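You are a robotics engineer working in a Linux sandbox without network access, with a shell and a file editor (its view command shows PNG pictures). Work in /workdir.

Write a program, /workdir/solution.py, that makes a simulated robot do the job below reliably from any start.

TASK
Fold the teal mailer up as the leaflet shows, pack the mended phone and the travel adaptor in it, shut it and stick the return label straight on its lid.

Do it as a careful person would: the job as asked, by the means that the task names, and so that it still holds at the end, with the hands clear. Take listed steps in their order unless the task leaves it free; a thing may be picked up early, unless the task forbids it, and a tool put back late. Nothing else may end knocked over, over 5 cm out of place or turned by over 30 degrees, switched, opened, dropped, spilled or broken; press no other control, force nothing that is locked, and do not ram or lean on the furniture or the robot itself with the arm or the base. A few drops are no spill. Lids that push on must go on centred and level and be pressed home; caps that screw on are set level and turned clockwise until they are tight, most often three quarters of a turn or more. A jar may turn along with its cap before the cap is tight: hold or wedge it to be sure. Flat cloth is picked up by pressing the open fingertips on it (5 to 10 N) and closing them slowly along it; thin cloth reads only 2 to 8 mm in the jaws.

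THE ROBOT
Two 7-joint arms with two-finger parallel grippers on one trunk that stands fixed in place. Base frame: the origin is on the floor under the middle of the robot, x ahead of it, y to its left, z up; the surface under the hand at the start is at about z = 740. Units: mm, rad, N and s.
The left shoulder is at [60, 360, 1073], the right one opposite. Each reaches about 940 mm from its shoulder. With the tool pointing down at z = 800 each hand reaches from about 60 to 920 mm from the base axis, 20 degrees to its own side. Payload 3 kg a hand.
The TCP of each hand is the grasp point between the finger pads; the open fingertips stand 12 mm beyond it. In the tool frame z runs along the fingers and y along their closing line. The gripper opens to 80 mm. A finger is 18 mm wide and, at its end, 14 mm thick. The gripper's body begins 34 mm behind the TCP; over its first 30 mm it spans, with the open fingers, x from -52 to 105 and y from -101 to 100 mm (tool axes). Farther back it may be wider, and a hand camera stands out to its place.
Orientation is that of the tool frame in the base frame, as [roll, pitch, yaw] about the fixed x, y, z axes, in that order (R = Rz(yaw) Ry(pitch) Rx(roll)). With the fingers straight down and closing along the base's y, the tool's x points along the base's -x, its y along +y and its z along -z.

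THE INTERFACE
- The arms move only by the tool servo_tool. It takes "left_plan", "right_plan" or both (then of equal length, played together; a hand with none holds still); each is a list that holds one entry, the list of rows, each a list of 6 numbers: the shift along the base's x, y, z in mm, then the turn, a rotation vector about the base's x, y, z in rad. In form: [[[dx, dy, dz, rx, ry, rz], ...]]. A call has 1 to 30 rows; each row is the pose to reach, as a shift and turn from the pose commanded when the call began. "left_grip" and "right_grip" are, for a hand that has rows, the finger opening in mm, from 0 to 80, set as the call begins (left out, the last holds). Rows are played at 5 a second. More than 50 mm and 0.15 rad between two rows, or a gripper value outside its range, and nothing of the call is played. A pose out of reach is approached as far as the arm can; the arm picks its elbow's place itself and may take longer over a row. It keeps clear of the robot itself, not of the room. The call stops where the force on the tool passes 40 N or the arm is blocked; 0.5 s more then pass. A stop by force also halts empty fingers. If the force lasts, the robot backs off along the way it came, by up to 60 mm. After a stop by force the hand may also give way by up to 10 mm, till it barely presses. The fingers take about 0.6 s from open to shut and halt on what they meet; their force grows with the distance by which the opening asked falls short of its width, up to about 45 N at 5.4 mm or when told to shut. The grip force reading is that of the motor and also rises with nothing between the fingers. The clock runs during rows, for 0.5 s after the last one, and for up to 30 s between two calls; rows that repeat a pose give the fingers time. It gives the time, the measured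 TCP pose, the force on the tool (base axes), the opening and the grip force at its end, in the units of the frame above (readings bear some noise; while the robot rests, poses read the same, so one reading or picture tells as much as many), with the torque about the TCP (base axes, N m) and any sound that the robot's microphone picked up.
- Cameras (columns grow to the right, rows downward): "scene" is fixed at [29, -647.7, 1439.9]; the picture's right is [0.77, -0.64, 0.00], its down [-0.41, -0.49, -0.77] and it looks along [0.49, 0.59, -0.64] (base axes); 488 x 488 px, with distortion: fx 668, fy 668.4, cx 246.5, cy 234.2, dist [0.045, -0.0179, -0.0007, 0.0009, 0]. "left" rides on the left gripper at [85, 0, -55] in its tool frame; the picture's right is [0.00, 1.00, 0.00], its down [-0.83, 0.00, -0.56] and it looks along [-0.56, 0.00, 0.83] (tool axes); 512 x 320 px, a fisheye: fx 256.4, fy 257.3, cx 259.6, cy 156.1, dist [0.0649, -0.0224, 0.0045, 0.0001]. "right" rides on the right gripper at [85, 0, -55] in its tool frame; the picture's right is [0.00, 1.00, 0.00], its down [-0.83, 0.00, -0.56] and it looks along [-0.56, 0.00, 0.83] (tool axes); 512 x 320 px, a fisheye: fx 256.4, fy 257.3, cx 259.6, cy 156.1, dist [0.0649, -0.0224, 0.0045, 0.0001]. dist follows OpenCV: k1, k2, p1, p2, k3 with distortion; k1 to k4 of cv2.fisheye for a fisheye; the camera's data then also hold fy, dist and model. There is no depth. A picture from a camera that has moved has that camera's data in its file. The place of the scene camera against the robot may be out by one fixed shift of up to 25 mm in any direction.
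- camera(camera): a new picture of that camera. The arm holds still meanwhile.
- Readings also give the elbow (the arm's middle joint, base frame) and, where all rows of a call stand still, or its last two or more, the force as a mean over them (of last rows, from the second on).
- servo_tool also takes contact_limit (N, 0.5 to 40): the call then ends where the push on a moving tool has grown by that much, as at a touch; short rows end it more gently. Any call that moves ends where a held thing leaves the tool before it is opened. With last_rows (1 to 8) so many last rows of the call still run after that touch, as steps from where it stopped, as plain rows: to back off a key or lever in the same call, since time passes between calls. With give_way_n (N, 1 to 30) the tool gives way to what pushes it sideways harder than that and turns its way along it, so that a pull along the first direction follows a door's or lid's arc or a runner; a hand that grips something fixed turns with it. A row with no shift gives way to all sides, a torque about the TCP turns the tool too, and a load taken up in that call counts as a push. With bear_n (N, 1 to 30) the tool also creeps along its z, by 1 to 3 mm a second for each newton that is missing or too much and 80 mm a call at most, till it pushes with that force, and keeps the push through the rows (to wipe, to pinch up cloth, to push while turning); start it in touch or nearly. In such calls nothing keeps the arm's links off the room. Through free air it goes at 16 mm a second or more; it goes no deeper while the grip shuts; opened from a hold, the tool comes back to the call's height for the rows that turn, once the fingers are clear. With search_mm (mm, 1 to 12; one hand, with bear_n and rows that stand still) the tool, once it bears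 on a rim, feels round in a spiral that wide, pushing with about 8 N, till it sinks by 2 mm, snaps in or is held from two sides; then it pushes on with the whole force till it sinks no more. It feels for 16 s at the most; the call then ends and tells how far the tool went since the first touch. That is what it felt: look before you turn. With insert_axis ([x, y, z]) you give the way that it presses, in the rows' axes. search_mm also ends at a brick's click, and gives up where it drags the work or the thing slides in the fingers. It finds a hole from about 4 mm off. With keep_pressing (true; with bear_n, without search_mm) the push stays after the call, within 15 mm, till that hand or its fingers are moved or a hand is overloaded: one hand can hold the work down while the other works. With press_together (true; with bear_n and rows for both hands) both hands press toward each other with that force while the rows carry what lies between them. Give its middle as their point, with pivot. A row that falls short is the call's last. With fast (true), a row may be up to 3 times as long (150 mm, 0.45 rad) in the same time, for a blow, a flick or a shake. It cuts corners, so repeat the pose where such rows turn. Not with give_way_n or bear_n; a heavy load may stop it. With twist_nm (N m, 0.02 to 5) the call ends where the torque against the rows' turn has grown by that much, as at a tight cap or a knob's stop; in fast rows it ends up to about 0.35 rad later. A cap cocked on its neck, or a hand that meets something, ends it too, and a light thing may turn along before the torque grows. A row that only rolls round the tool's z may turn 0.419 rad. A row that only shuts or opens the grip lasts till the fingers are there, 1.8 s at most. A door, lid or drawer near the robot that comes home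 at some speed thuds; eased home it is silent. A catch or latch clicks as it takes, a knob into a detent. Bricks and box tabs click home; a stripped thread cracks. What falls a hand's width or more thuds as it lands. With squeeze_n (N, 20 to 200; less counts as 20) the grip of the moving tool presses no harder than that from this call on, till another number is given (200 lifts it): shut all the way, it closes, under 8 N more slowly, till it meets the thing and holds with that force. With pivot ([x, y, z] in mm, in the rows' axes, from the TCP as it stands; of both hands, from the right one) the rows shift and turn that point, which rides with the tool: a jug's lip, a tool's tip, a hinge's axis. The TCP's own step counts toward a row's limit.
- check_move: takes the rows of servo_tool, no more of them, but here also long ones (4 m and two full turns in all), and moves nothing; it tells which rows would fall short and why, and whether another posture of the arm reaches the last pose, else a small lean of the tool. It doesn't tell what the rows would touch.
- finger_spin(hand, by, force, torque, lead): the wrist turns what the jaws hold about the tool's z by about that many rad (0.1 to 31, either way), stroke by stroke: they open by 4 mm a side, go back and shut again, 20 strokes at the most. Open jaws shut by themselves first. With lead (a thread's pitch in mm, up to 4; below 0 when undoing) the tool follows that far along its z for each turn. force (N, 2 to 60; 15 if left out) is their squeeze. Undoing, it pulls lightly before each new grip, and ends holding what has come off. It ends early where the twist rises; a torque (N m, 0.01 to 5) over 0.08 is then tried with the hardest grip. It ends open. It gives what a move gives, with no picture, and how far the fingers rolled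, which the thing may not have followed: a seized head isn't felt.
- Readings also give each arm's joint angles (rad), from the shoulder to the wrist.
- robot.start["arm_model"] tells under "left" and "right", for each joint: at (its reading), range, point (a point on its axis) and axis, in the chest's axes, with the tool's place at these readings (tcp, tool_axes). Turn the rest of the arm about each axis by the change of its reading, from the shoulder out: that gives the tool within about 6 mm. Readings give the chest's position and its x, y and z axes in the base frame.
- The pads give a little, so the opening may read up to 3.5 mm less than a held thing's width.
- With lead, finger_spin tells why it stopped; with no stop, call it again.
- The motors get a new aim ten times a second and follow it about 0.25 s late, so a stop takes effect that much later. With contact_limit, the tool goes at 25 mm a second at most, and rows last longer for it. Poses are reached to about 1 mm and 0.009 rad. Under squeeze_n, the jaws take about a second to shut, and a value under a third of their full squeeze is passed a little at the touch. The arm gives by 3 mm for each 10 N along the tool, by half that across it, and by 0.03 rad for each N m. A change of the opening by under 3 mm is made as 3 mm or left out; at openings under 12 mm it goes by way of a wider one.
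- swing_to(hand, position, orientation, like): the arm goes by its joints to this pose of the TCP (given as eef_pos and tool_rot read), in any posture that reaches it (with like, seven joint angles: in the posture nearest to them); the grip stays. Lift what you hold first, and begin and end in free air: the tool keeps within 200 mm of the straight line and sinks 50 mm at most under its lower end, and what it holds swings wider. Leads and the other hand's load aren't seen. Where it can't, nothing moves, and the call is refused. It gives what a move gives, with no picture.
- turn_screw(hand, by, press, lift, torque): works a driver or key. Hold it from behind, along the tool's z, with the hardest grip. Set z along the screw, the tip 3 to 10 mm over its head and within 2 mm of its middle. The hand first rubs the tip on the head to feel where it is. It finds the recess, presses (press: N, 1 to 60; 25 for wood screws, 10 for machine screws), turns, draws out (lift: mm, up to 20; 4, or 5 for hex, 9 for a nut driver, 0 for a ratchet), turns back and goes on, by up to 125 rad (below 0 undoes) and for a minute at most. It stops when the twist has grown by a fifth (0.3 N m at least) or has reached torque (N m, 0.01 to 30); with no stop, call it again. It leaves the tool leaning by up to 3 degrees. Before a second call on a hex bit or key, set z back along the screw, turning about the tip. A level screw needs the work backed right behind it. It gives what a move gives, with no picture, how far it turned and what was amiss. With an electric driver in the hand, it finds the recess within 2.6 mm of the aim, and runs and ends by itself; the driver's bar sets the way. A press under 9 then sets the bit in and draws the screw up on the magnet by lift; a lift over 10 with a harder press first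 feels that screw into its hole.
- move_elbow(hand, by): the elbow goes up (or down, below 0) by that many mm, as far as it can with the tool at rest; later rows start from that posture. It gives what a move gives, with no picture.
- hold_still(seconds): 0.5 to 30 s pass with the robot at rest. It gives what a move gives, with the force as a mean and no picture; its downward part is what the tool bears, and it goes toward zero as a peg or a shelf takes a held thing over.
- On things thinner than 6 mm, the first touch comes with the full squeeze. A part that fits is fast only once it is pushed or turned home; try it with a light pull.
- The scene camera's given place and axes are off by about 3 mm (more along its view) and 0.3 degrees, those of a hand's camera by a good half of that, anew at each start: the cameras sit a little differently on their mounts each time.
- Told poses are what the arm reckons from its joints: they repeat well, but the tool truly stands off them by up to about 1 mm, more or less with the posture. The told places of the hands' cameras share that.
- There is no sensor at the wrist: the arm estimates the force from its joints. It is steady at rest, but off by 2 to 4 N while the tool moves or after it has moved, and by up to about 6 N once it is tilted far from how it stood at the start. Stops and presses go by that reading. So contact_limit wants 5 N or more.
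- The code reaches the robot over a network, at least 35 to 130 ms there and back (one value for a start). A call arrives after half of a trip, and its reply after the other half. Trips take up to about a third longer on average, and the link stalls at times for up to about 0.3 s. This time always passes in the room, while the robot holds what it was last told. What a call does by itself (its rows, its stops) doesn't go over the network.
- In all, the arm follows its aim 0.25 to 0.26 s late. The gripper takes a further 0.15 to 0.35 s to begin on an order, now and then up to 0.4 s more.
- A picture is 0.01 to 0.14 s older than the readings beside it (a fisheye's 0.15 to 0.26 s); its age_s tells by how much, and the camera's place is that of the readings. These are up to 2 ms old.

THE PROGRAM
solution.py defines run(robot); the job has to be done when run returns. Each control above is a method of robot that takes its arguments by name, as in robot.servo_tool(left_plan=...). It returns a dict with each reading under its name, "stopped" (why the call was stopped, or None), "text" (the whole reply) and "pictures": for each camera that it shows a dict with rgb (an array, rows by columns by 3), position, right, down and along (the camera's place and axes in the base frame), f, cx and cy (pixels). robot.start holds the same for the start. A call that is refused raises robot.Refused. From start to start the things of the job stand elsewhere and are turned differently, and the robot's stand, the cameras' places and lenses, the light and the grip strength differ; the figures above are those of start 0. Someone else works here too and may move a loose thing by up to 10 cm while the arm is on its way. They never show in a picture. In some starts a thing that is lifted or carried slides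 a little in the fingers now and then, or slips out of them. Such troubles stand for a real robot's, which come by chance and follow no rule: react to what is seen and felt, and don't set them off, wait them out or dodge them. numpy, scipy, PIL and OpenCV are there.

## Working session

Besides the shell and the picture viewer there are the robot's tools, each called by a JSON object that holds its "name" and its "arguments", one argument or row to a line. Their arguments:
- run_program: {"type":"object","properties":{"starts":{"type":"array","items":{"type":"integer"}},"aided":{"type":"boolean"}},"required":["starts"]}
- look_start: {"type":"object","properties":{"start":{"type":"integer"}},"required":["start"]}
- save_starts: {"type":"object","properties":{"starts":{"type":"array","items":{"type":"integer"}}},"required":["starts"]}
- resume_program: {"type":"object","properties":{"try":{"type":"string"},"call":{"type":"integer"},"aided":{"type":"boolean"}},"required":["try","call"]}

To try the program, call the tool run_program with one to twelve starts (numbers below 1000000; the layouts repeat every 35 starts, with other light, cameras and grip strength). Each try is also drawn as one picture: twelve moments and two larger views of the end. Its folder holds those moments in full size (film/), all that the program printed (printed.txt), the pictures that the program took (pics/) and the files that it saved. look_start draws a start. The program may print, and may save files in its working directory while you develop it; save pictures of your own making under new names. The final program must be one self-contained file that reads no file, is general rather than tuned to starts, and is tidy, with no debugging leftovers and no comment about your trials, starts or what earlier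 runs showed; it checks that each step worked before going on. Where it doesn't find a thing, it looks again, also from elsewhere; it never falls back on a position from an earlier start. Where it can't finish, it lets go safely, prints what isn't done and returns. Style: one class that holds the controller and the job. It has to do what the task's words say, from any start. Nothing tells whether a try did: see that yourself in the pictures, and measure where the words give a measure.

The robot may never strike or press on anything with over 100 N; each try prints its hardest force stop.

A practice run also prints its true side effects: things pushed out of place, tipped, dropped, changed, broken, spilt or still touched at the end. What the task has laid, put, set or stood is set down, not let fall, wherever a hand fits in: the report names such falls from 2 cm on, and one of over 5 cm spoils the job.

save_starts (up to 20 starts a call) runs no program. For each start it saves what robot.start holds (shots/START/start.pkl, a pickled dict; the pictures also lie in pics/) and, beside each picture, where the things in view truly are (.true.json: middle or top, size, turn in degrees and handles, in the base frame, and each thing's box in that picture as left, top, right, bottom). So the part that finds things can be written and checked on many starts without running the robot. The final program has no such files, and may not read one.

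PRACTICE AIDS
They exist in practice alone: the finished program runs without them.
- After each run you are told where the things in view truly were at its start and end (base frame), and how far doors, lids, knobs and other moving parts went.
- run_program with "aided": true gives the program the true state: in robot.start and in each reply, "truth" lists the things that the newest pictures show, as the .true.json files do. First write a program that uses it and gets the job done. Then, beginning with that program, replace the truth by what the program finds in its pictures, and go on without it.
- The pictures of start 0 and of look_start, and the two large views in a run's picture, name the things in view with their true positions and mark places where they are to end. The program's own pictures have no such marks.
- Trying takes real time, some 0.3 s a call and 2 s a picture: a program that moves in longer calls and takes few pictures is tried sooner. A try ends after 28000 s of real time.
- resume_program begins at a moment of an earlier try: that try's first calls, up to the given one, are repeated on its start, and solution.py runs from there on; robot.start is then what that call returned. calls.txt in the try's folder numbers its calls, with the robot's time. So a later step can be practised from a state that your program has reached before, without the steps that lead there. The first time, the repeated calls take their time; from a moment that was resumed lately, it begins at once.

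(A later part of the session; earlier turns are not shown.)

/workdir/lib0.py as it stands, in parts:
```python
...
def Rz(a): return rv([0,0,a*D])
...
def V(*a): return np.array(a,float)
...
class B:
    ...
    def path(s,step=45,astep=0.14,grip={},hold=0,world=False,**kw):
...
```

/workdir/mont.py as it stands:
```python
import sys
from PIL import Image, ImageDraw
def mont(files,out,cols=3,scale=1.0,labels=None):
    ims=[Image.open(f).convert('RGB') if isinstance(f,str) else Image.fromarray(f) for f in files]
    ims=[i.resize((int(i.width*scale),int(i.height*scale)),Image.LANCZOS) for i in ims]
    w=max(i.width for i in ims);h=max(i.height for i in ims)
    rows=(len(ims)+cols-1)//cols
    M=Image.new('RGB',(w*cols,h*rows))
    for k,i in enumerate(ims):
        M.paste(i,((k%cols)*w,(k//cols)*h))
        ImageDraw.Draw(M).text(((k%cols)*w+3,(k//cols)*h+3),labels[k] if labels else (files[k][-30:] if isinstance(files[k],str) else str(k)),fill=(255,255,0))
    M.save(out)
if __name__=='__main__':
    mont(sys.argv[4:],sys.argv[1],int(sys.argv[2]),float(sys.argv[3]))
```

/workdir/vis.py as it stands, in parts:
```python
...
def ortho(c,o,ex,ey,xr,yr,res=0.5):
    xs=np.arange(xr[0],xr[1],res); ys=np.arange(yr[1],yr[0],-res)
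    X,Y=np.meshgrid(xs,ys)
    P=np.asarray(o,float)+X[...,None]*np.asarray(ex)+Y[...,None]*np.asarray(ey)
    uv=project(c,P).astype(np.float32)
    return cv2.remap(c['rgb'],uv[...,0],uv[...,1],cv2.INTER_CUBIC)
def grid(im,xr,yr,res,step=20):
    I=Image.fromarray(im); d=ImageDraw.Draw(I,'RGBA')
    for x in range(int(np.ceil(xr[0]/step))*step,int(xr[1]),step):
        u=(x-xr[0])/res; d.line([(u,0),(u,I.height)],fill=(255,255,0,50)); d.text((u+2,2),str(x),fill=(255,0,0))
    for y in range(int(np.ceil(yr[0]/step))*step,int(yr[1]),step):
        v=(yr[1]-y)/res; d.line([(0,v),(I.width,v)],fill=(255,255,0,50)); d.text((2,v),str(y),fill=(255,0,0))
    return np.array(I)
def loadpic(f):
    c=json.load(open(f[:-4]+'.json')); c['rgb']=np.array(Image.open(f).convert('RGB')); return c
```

View /workdir/v/m1.png

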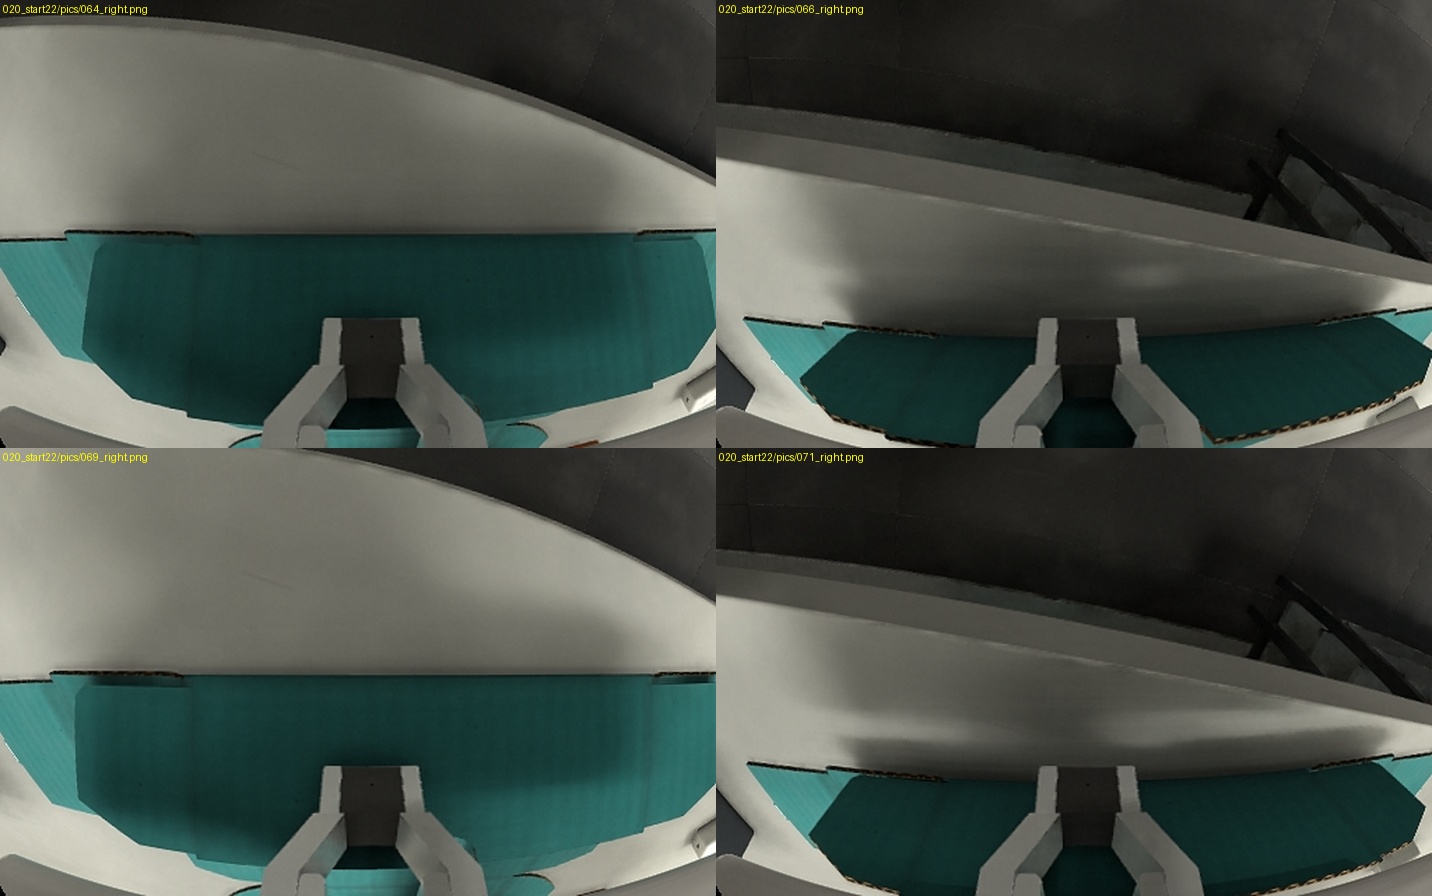

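View /workdir/runs/020_start22/film.png

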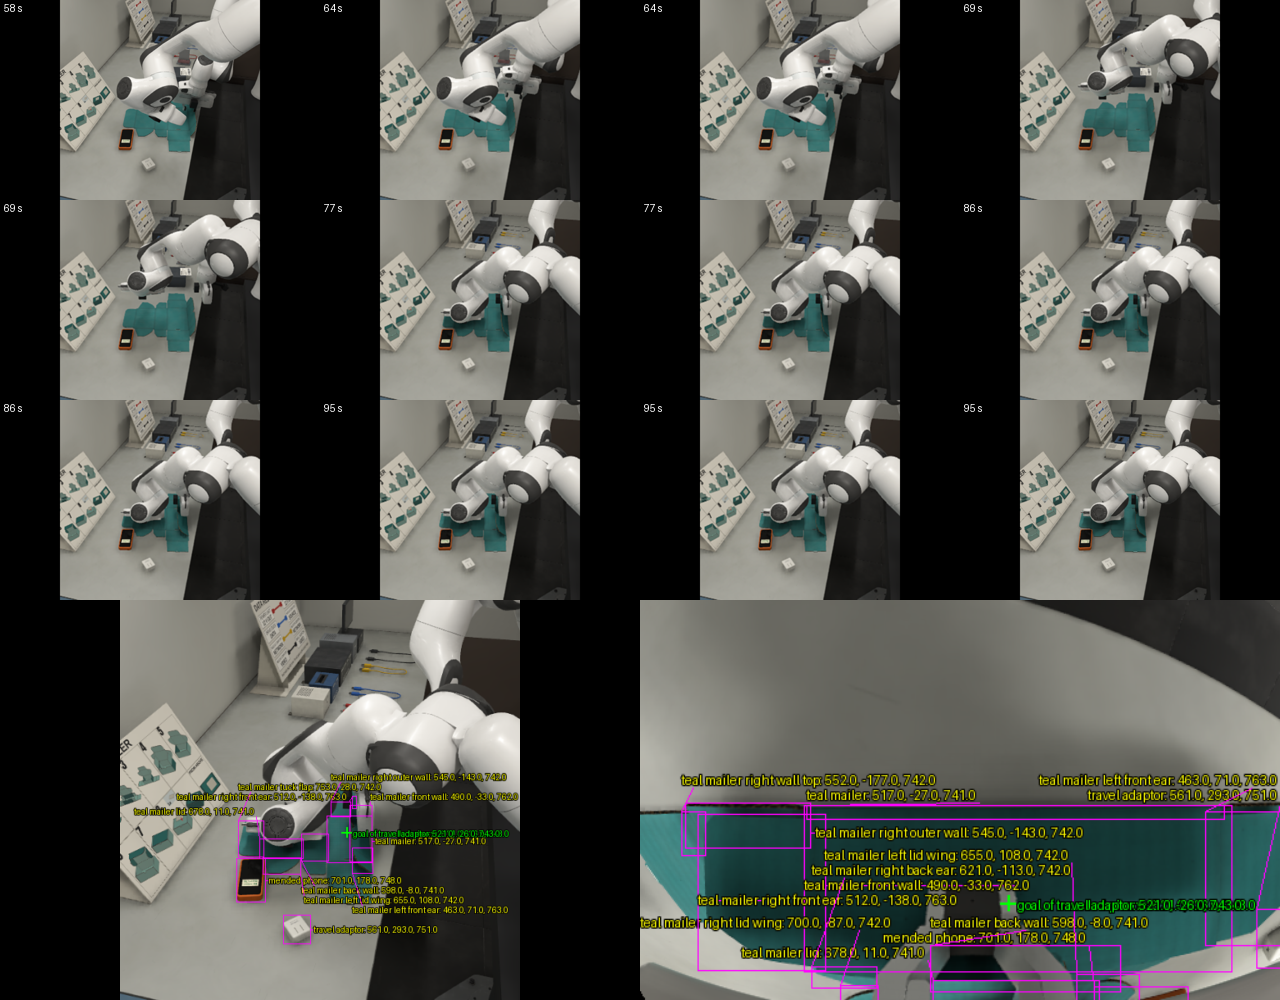

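View /workdir/start0/pics/000_scene.png

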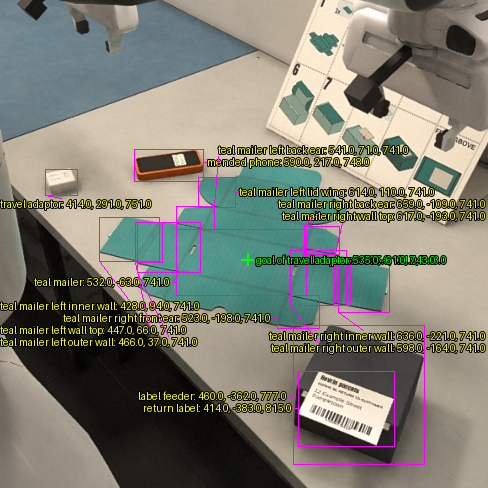

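```bash
cd /workdir; cat vis.py; ls v | head -80; for r in 011_start22 015_start22 016_start22; do echo == $r; sed -n '/^def run/,$p' runs/$r/solution.py | head -40; done; python3 -c "import mujoco" ; python3 -c "import numba"; which gcc g++ cc
```

```text
import numpy as np, cv2, pickle, json
from PIL import Image, ImageDraw
def project(c,P):
    P=np.asarray(P,float); d=P-np.asarray(c['position'])
    x=d@np.asarray(c['right']); y=d@np.asarray(c['down']); z=d@np.asarray(c['along'])
    k=c['dist']
    if c['model']=='fisheye':
        r=np.hypot(x,y)+1e-9; t=np.arctan2(r,z); t2=t*t
        td=t*(1+t2*(k[0]+t2*(k[1]+t2*(k[2]+t2*k[3]))))
        u,v=x/r*td,y/r*td
    else:
        a,b=x/z,y/z; r2=a*a+b*b; g=1+r2*(k[0]+r2*(k[1]+r2*k[4]))
        u=a*g+2*k[2]*a*b+k[3]*(r2+2*a*a); v=b*g+k[2]*(r2+2*b*b)+2*k[3]*a*b
    return np.stack([c['cx']+c['f']*u,c['cy']+c['fy']*v],-1)
def ortho(c,o,ex,ey,xr,yr,res=0.5):
    xs=np.arange(xr[0],xr[1],res); ys=np.arange(yr[1],yr[0],-res)
    X,Y=np.meshgrid(xs,ys)
    P=np.asarray(o,float)+X[...,None]*np.asarray(ex)+Y[...,None]*np.asarray(ey)
    uv=project(c,P).astype(np.float32)
    return cv2.remap(c['rgb'],uv[...,0],uv[...,1],cv2.INTER_CUBIC)
def grid(im,xr,yr,res,step=20):
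    I=Image.fromarray(im); d=ImageDraw.Draw(I,'RGBA')
    for x in range(int(np.ceil(xr[0]/step))*step,int(xr[1]),step):
        u=(x-xr[0])/res; d.line([(u,0),(u,I.height)],fill=(255,255,0,50)); d.text((u+2,2),str(x),fill=(255,0,0))
    for y in range(int(np.ceil(yr[0]/step))*step,int(yr[1]),step):
        v=(yr[1]-y)/res; d.line([(0,v),(I.width,v)],fill=(255,255,0,50)); d.text((2,v),str(y),fill=(255,0,0))
    return np.array(I)
def loadpic(f):
    c=json.load(open(f[:-4]+'.json')); c['rgb']=np.array(Image.open(f).convert('RGB')); return c
a.png
m1.png
== 011_start22
def run(robot):
    b=B(robot); b.frame(); t0=time.time()
    RL=tool(-90,50); X=-35; HO=(-9,0,12); UO=(9,0,12); R=tool(90,55)
    b.path(left=tip([X,5,120],RL,HO),right=tip([X,-150,120],R,UO),grip={'left':0,'right':0})
    b.path(left=tip([X,5,8],RL,HO),right=tip([X,-130,-14],R,UO))
    b.path(left=tip([X,5,-3.5],RL,HO),hold=2,step=1.5); b.st('left')
    b.path(right=tip([X,-102,-14],R,UO),step=10); b.st('right')
    P=lambda a,r=50:tip([X,-51.5-r*np.cos(a*D)-1.5*np.sin(a*D),1.5+r*np.sin(a*D)-1.5*np.cos(a*D)],R,UO)
    a0=-15
    for a,back in ((20,None),(45,12),(70,20),(90,30),(110,45)):
        b.path(right=[P(x) for x in np.arange(a0,a+1,5)],hold=2); b.st('right',a); b.ang('right'); a0=a
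        if back:
            b.path(right=[P(x) for x in np.arange(a,back-1,-5)],hold=2); b.st('right',back); b.ang('right',tag='back'); a0=back
    robot.hold_still(seconds=20); b.ang('right','scene',tag='later')
    print(time.time()-t0)
== 015_start22
def run(robot):
    b=B(robot); b.frame(); t0=time.time()
    RL=tool(-45,45); X=35; HO=(-9,0,12)
    def G(a,r=55,al=None):
        return V(X,-51.5-r*np.cos(a*D),1.5+r*np.sin(a*D)),Rx(90-(a if al is None else al))@tool(0)
    b.path(left=tip([-65,0,120],RL,HO),grip={'left':0})
    b.path(left=tip([-65,0,8],RL,HO))
    b.path(left=tip([-65,0,-3.5],RL,HO),hold=2,step=1.5); b.st('left')
    R=Rx(55)@tool(0)
    b.swing('right',(V(X,-150,100),R),[0.58,0.48,0.51,2.59,-1.99,1.11,1.32])
    b.path(right=(V(X,-150,10),R),grip={'right':40}); print(b.last['right_joint angles'])
    sg=np.sign(R[2,1]); HK=(0,-sg*20,12)
    P=lambda a,r=48:tip([X,-51.5-r*np.cos(a*D)-1.5*np.sin(a*D),1.5+r*np.sin(a*D)-1.5*np.cos(a*D)],R,HK)
    b.path(right=[tip([X,-135,-16],R,HK),tip([X,-100,-16],R,HK)],step=15); b.st('right'); b.snap('right')
    b.path(right=[P(a) for a in range(-15,21,5)],hold=2); b.st('right',20); b.ang('right')
    b.path(right=[P(a) for a in range(25,41,5)],hold=2); b.st('right',40); b.ang('right')
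    b.path(right=[P(a) for a in range(35,5,-5)],hold=2); b.st('right',10); b.ang('right',tag='back')
    b.path(right=[P(a) for a in range(15,36,5)],hold=2); b.st('right',35)
    # close about the wall
    b.path(right=G(35,60),grip={'right':0},step=7,hold=3); b.st('right','gripped'); b.ang('right')
    b.path(left=tip([-120,50,120],RL,HO),step=20)
    a0=35
    for a,back in ((70,40),(90,55),(120,85),(140,100)):
        b.path(right=[G(x,60) for x in np.arange(a0,a+1,5)],hold=2); b.st('right',a); b.ang('right')
        b.path(right=[G(x,60) for x in np.arange(a,back-1,-5)],hold=2); b.st('right',back); a0=back
        b.path(right=G(back,60),grip={'right':40},hold=4); b.ang('right',tag='open')
        b.path(right=G(back,60),grip={'right':0},hold=4); print(b.last['right_joint angles'])
    b.path(right=G(back,60),grip={'right':60},hold=4)
    robot.hold_still(seconds=20); b.ang('right','scene',tag='later')
    print(time.time()-t0)
== 016_start22
def run(robot):
    b=B(robot); b.O=V(492,-27,740); b.M=Rz(-77.5); b.O+=b.M@V(0.6,3,0); t0=time.time()
    RL=tool(-45,45); X=30; HO=(-9,0,12)
    def G(a,r=55,al=None):
        return V(X,-51.5-r*np.cos(a*D),1.5+r*np.sin(a*D)),Rx(90-(a if al is None else al))@tool(0)
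    b.path(right=G(33,60),grip={'right':10},step=7,hold=1)
    b.path(right=G(33,35),step=7,hold=1)
    b.path(right=G(33,35),grip={'right':0},hold=4); b.st('right','gripped'); b.ang('right')
    b.path(left=tip([-120,50,120],RL,HO),step=20)
    b.path(left=tip([-220,50,220],RL,HO),step=40)
    a0=35
    for a,back in ((90,60),(105,70),(120,80)):
        b.path(right=[G(x,35) for x in np.arange(a0,a+1,5)],hold=2); b.st('right',a); b.ang('right')
        b.path(right=[G(x,35) for x in np.arange(a,back-1,-5)],hold=2); b.st('right',back); a0=back
        b.path(right=G(back,35),grip={'right':40},hold=4); b.ang('right',tag='open')
        b.path(right=G(back,35),grip={'right':0},hold=4)
    b.path(right=G(back,35),grip={'right':60},hold=4)
    robot.hold_still(seconds=20); b.ang('right','scene',tag='later')
    print(time.time()-t0)Traceback (most recent call last):
  File "<string>", line 1, in <module>
    import numba
ModuleNotFoundError: No module named 'numba'
which: no gcc in (/usr/local/sbin:/usr/local/bin:/usr/sbin:/usr/bin:/sbin:/bin)
which: no g++ in (/usr/local/sbin:/usr/local/bin:/usr/sbin:/usr/bin:/sbin:/bin)
which: no cc in (/usr/local/sbin:/usr/local/bin:/usr/sbin:/usr/bin:/sbin:/bin)
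```

```bash
cd /workdir; python3 -c "
import mujoco; print(mujoco.__version__)"; pip list 2>/dev/null | head -80
```

```text
3.10.0
```

```bash
cd /workdir; ls runs/*/pics | head -80; cat shots/0/pics/*scene*.true.json | head -c 2500
```

```text
runs/003_start0/pics:
000_left.json
000_left.png
000_right.json
000_right.png
000_scene.json
000_scene.png
002_right.json
002_right.png
004_right.json
004_right.png
007_right.json
007_right.png
009_right.json
009_right.png
011_right.json
011_right.png
012_scene.json
012_scene.png
013_left.json
013_left.png
014_left.json
014_left.png

runs/004_start15/pics:
000_left.json
000_left.png
000_right.json
000_right.png
000_scene.json
000_scene.png
003_scene.json
003_scene.png
004_left.json
004_left.png
005_right.json
005_right.png
028_right.json
028_right.png
030_right.json
030_right.png
032_right.json
032_right.png
033_scene.json
033_scene.png
034_left.json
034_left.png

runs/005_start13/pics:
000_left.json
000_left.png
000_right.json
000_right.png
000_scene.json
000_scene.png
021_right.json
021_right.png
023_right.json
023_right.png
026_right.json
026_right.png
027_scene.json
027_scene.png
028_left.json
028_left.png

runs/006_start13/pics:
000_left.json
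000_left.png
000_right.json
000_right.png
000_scene.json
000_scene.png

runs/007_start13/pics:
000_left.json
000_left.png
000_right.json
000_right.png
000_scene.json
{"time_s": 0.0, "things": [{"name": "teal mailer", "centre": [532.0, -63.0, 741.0], "size": [176.0, 103.0, 3.0], "yaw": -57.0, "tilt": 0, "foot_top_z": [740.0, 743.0], "box": [176, 229, 306, 295]}, {"name": "mended phone", "centre": [590.0, 217.0, 748.0], "size": [57.0, 120.0, 16.0], "yaw": 65.0, "tilt": 0, "foot_top_z": [740.0, 756.0], "box": [134, 149, 203, 181]}, {"name": "teal mailer inside", "top": [535.0, -61.0, 743.0], "size": [132.0, 76.0], "yaw": -57.0}, {"name": "travel adaptor", "centre": [414.0, 291.0, 751.0], "size": [42.0, 46.0, 22.0], "yaw": 74.0, "tilt": 0, "foot_top_z": [740.0, 762.0], "box": [45, 169, 77, 195]}, {"name": "return label", "centre": [414.0, -383.0, 815.0], "size": [88.0, 64.0, 0.0], "yaw": -66.0, "tilt": 0, "foot_top_z": [815.0, 816.0], "box": [298, 371, 394, 446]}, {"name": "teal mailer right inner wall", "centre": [636.0, -221.0, 741.0], "handles": [[648.0, -241.0, 741.0]], "moves": "turns", "axis": [-0.84, -0.55, 0.0], "pivot": [619.0, -196.0, 741.0], "now": -0.0, "shut_open": [90.0, 0.0], "box": [338, 259, 389, 312]}, {"name": "teal mailer right wall top", "centre": [617.0, -193.0, 741.0], "moves": "turns", "axis": [-0.84, -0.55, 0.0], "pivot": [615.0, -190.0, 741.0], "now": -0.0, "shut_open": [90.0, 0.0], "box": [334, 258, 350, 305]}, {"name": "teal mailer left inner wall", "centre": [428.0, 94.0, 741.0], "handles": [[415.0, 114.0, 741.0]], "moves": "turns", "axis": [0.84, 0.55, 0.0], "pivot": [445.0, 69.0, 741.0], "now": -0.0, "shut_open": [90.0, 0.0], "box": [99, 217, 159, 261]}, {"name": "teal mailer right outer wall", "centre": [598.0, -164.0, 741.0], "moves": "turns",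 "axis": [-0.84, -0.55, 0.0], "pivot": [580.0, -137.0, 741.0], "now": -0.0, "shut_open": [90.0, 0.0], "box": [290, 250, 346, 305]}, {"name": "teal mailer left lid wing", "centre": [614.0, 110.0, 741.0], "handles": [[610.0, 135.0, 741.0]], "moves": "turns", "axis": [0.84, 0.55, 0.0], "pivot": [626.0, 90.0, 741.0], "now": 0.0, "shut_open": [90.0, 0.0], "box": [198, 177, 235, 207]}, {"name": "label feeder", "centre": [460.0, -362.0, 777.0], "size": [120.0, 118.0, 75.0], "yaw": -66.0, "tilt": 0, "foot_top_z": [740.0, 815.0], "box": [293, 325, 424, 464]}, {"name": "teal mailer right front ear", "centre": [523.0, -198.0, 741.0], "handles": [[535.0, -210.0, 741.0]], "moves": "turns", "axis": [-0.84, -0.55, 0.0], "pivot": [508.0, -180.0, 741.0], "now": -0.0, "shut_open": [90.0, 0.0], "box": [277, 295, 319, 328]}, {"name": "teal mailer left back ear", "centre":
```

```bash
cd /workdir; cat > /tmp/a.py <<'E'
import sys; sys.path.insert(0,'/workdir')
from vis import *; import mont
from lib0 import Rz,V
O=V(532,-63,743); M=Rz(-57)
L=[]
for n in ['002','004','007','009','011']:
    c=loadpic(f'runs/003_start0/pics/{n}_right.png'); L.append(c['rgb']); print(n,M.T@(np.array(c['position'])-O),M.T@np.array(c['along']))
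c=loadpic('runs/003_start0/pics/004_right.png')
mont.mont(L,'v/m1.png',3,0.9)
E
python3 /tmp/a.py
```

```text
002 [ 81.1  52.5 271.3] [ 0.5  0.7 -0.5]
004 [146.1 104.2 201.2] [ 0.5  0.7 -0.5]
007 [ 38.3 174.7 202. ] [ 0.5  0.7 -0.5]
009 [-44.6 229.5 200.8] [ 0.5  0.7 -0.5]
011 [ 14.3  24.  300.9] [-0.  0. -1.]
```

View /workdir/v/m1.png

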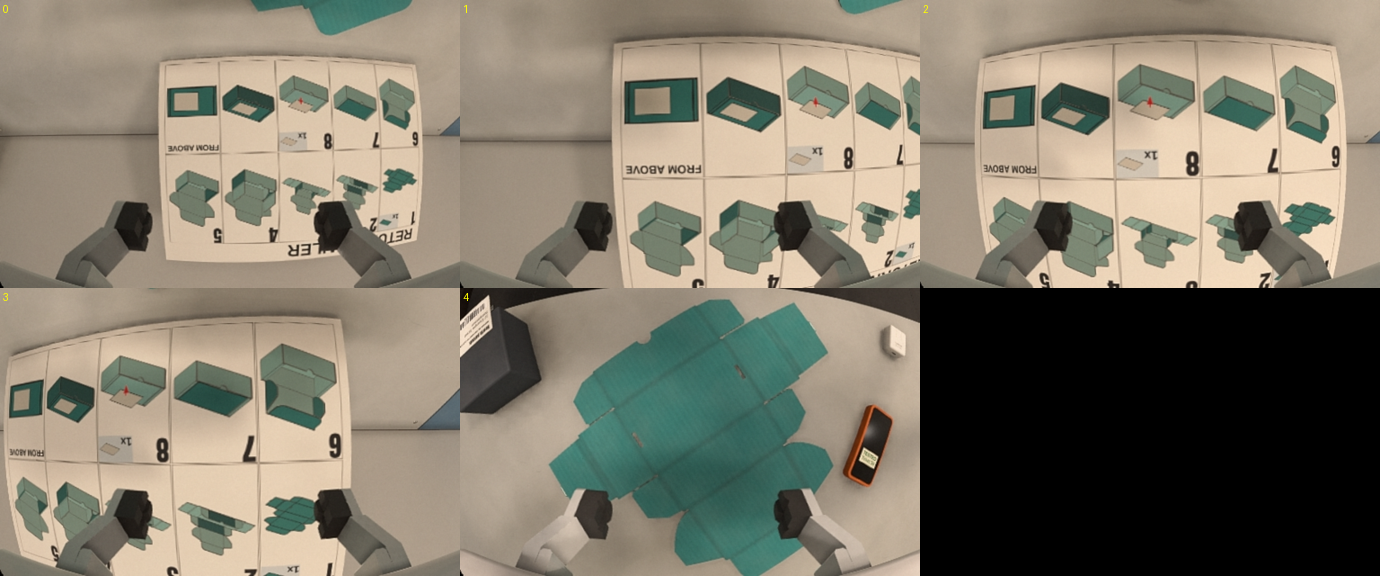

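```bash
cd /workdir; cat > /tmp/a.py <<'E'
import sys; sys.path.insert(0,'/workdir')
from vis import *; import mont
from lib0 import Rz,V
O=V(532,-63,743); M=Rz(-57)
c=loadpic('runs/003_start0/pics/011_right.png')
a=grid(ortho(c,O,M[:,0],M[:,1],(-230,230),(-125,280),0.6),(-230,230),(-125,280),0.6)
c=loadpic('runs/003_start0/pics/009_right.png')
b=cv2.resize(c['rgb'][50:170,130:390][::-1,::-1],None,fx=2.8,fy=2.8,interpolation=cv2.INTER_CUBIC)
c=loadpic('runs/003_start0/pics/004_right.png')
d=cv2.resize(c['rgb'][190:310,170:430][::-1,::-1],None,fx=2.8,fy=2.8,interpolation=cv2.INTER_CUBIC)
r=np.vstack([b,d]); h=min(len(a),len(r))
Image.fromarray(np.hstack([a[:h],r[:h]])).save('v/m1.png')
E
python3 /tmp/a.py
```

```text
(no output)
```

View /workdir/v/m1.png

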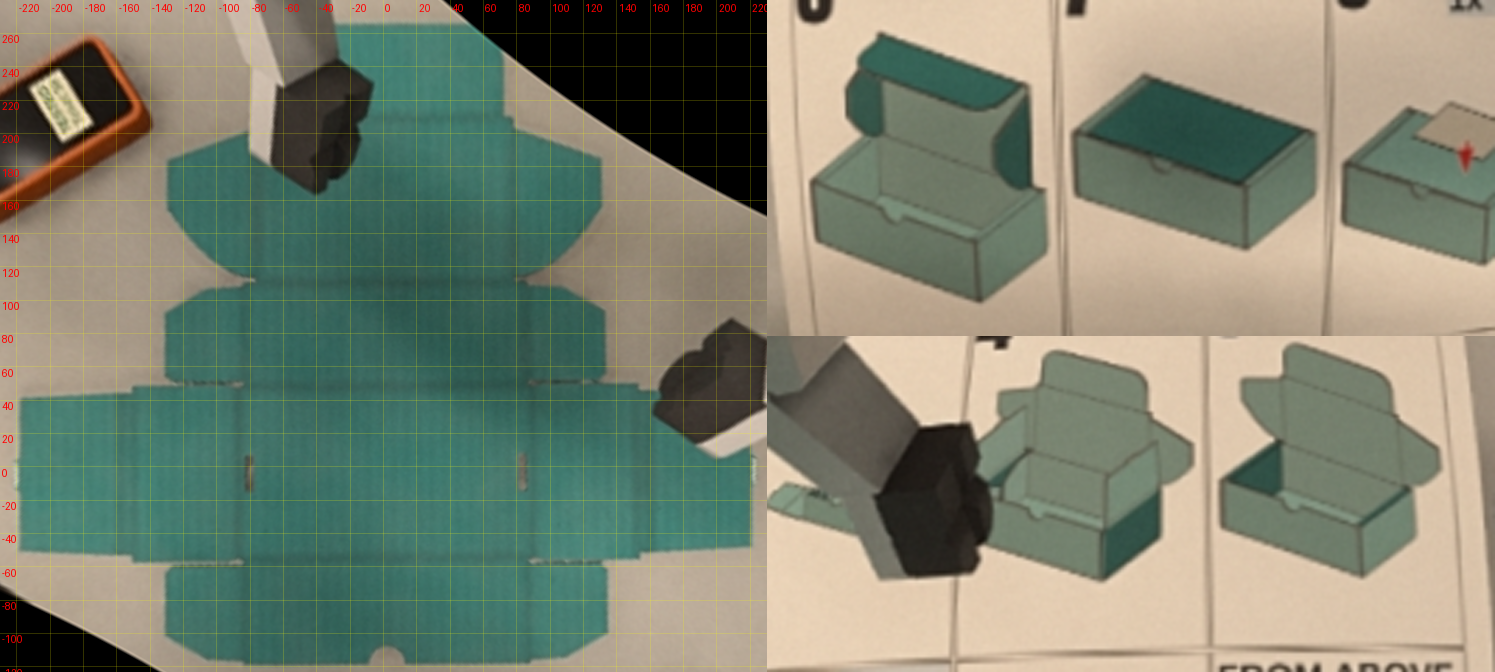

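```bash
cd /workdir; cat > /tmp/a.py <<'E'
import sys,json,glob; sys.path.insert(0,'/workdir')
import numpy as np
names=set()
for s in range(35):
    T={}
    for f in glob.glob(f'shots/{s}/pics/*.true.json'):
        for t in json.load(open(f))['things']: T[t['name']]=t
    names|={n for n in T if not n.startswith('teal mailer ')}
    g=lambda n:(f"{T[n]['centre'][0]:4.0f},{T[n]['centre'][1]:4.0f},{T[n]['yaw']:4.0f}" if n in T else ' '*14)
    print(f'{s:2d}','M',g('teal mailer'),'| P',g('mended phone'),'| A',g('travel adaptor'),'| F',g('label feeder'),'| L',g('mailer leaflet'),[ (n,T[n]['centre'][:2]) for n in T if not n.startswith('teal mailer') and n not in('mended phone','travel adaptor','label feeder','mailer leaflet','return label')][:2])
print(names)
E
python3 /tmp/a.py; cat shots/3/pics/*scene*.true.json | python3 -c "
import json,sys
print([t for t in json.load(sys.stdin)['things'] if 'leaflet' in t['name']])"
```

```text
 0 M  532, -63, -57 | P  590, 217,  65 | A  414, 291,  74 | F  460,-362, -66 | L                []
 1 M  680,  85,  14 | P  718, 457,  59 | A  578, 438, 134 | F  713,-235,-106 | L                []
 2 M  641,  75, 173 | P  602, 456, 102 | A  751, 308, -15 | F  651,-290,-122 | L                []
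 3 M  554, -30, -59 | P  822, 317, 156 | A  475, 297, -22 | F                | L                []
 4 M  480,  81,-129 | P  618, 473, 143 | A  518, 350, -72 | F  457,-324,-128 | L                []
 5 M  574, -74,-124 | P  592, 206, -99 | A  720, 185, -52 | F                | L                []
 6 M  597, -81, 152 | P  626, 383,  11 | A  593, 245, 172 | F  719,-371, -75 | L                []
 7 M  679, 139,  77 | P  676, 495,  45 | A  489, 369, 130 | F  621,-234,-112 | L                []
 8 M  571, -22, -53 | P  704, 385, 152 | A  498, 217, -85 | F  732,-267,-118 | L                []
 9 M  658,-114,-125 | P  674, 173,-125 | A  529, 161,-106 | F  649,-371,-121 | L                []
10 M  530,   9,-102 | P  539, 325, -82 | A  681, 165, -20 | F                | L                []
11 M  615, 148,-124 | P  818, 464, -37 | A  566, 396, 128 | F  573,-260,-108 | L                []
12 M  488,  53, -80 | P  694, 410, 159 | A  564, 344, 178 | F                | L                []
13 M  490, 217, -48 | P  644, 503,  94 | A  464, 521, -69 | F                | L  929, 103, -90 []
14 M  702,-112,  49 | P  635, 222, -47 | A  767, 232, 158 | F  509,-390, -90 | L                []
15 M  582,  77, -92 | P  656, 471,-128 | A  673, 359, -14 | F  595,-245, -57 | L                []
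16 M  552, 136, -78 | P  670, 473,  72 | A  674, 359, -48 | F                | L                []
17 M  639,  68, -34 | P  595, 367,  40 | A  694, 434,-179 | F  525,-155, -80 | L                []
18 M  627, 129,-161 | P  738, 386, -52 | A  432, 356,-173 | F  642,-215, -98 | L                []
19 M  651, 151, 110 | P  659, 521,  90 | A  448, 335, -11 | F  588,-198, -70 | L                []
20 M  614,-105,  64 | P  601, 264, -87 | A  529, 462,  14 | F                | L                []
21 M  559, 129, 122 | P  621, 339, -28 | A  745, 147,  94 | F  522,-369, -60 | L                []
22 M  492, -27, -78 | P  698, 176,-167 | A  561, 293,  45 | F  569,-369, -78 | L                []
23 M  603,  12, -50 | P  787, 362, -97 | A  543, 318,-178 | F  799,-220,-117 | L                []
24 M  448,  14,-108 | P  617, 235,-118 | A  721, 362,  -3 | F  677,-357, -86 | L                []
25 M  507, -31, -74 | P  646, 291,-143 | A  551, 406,-168 | F  696,-238, -84 | L                []
26 M  601, 114, 171 | P  662, 372,-154 | A  539, 376,-165 | F  589,-380, -90 | L                []
27 M  595,  38, -32 | P  541, 352,-137 | A  660, 418, -55 | F  511,-286, -88 | L                []
28 M  587,   8, -19 | P  800, 267, 174 | A  445, 183, 131 | F  577,-368, -51 | L                []
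29 M  461, 113, -80 | P  670, 395,   2 | A  566, 511, 177 | F  600,-255, -72 | L                []
30 M  484, -84, -33 | P  456, 349,-126 | A  666, 200, -78 | F  699,-360,-104 | L                []
31 M  559,  95, -85 | P  440, 311,  17 | A  573, 496,   6 | F                | L                []
32 M  699,  90,  35 | P  757, 345,  82 | A  541, 404, 147 | F  567,-302,-114 | L                []
33 M  545,  33, -99 | P  655, 378,  86 | A  496, 517, 148 | F  596,-267, -81 | L                []
34 M  553,  53,-116 | P  717, 467, 159 | A  838, 291, 175 | F                | L                []
{'label feeder', 'return label', 'mended phone', 'travel adaptor', 'mailer leaflet', 'teal mailer'}
[]
```

```bash
cd /workdir; for gl in osmesa egl; do MUJOCO_GL=$gl timeout 60 python3 -c "
import mujoco,time
m=mujoco.MjModel.from_xml_string('<mujoco><worldbody><light pos=\"0 0 1\"/><geom size=\".1\"/></worldbody></mujoco>'); d=mujoco.MjData(m); mujoco.mj_forward(m,d)
r=mujoco.Renderer(m,240,320); r.update_scene(d); t=time.time(); a=r.render(); print('$gl',a.shape,a.max(),time.time()-t)" 2>&1 | tail -1; done; ls runs/003_start0/pics/*left*; python3 mont.py v/m1.png 2 1.4 runs/003_start0/pics/013_left.png runs/003_start0/pics/014_left.png runs/003_start0/pics/012_scene.png runs/004_start15/pics/034_left.png
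```

```text
AttributeError: 'NoneType' object has no attribute 'glGetError'
AttributeError: 'NoneType' object has no attribute 'eglQueryString'
runs/003_start0/pics/000_left.json
runs/003_start0/pics/000_left.png
runs/003_start0/pics/013_left.json
runs/003_start0/pics/013_left.png
runs/003_start0/pics/014_left.json
runs/003_start0/pics/014_left.png
```

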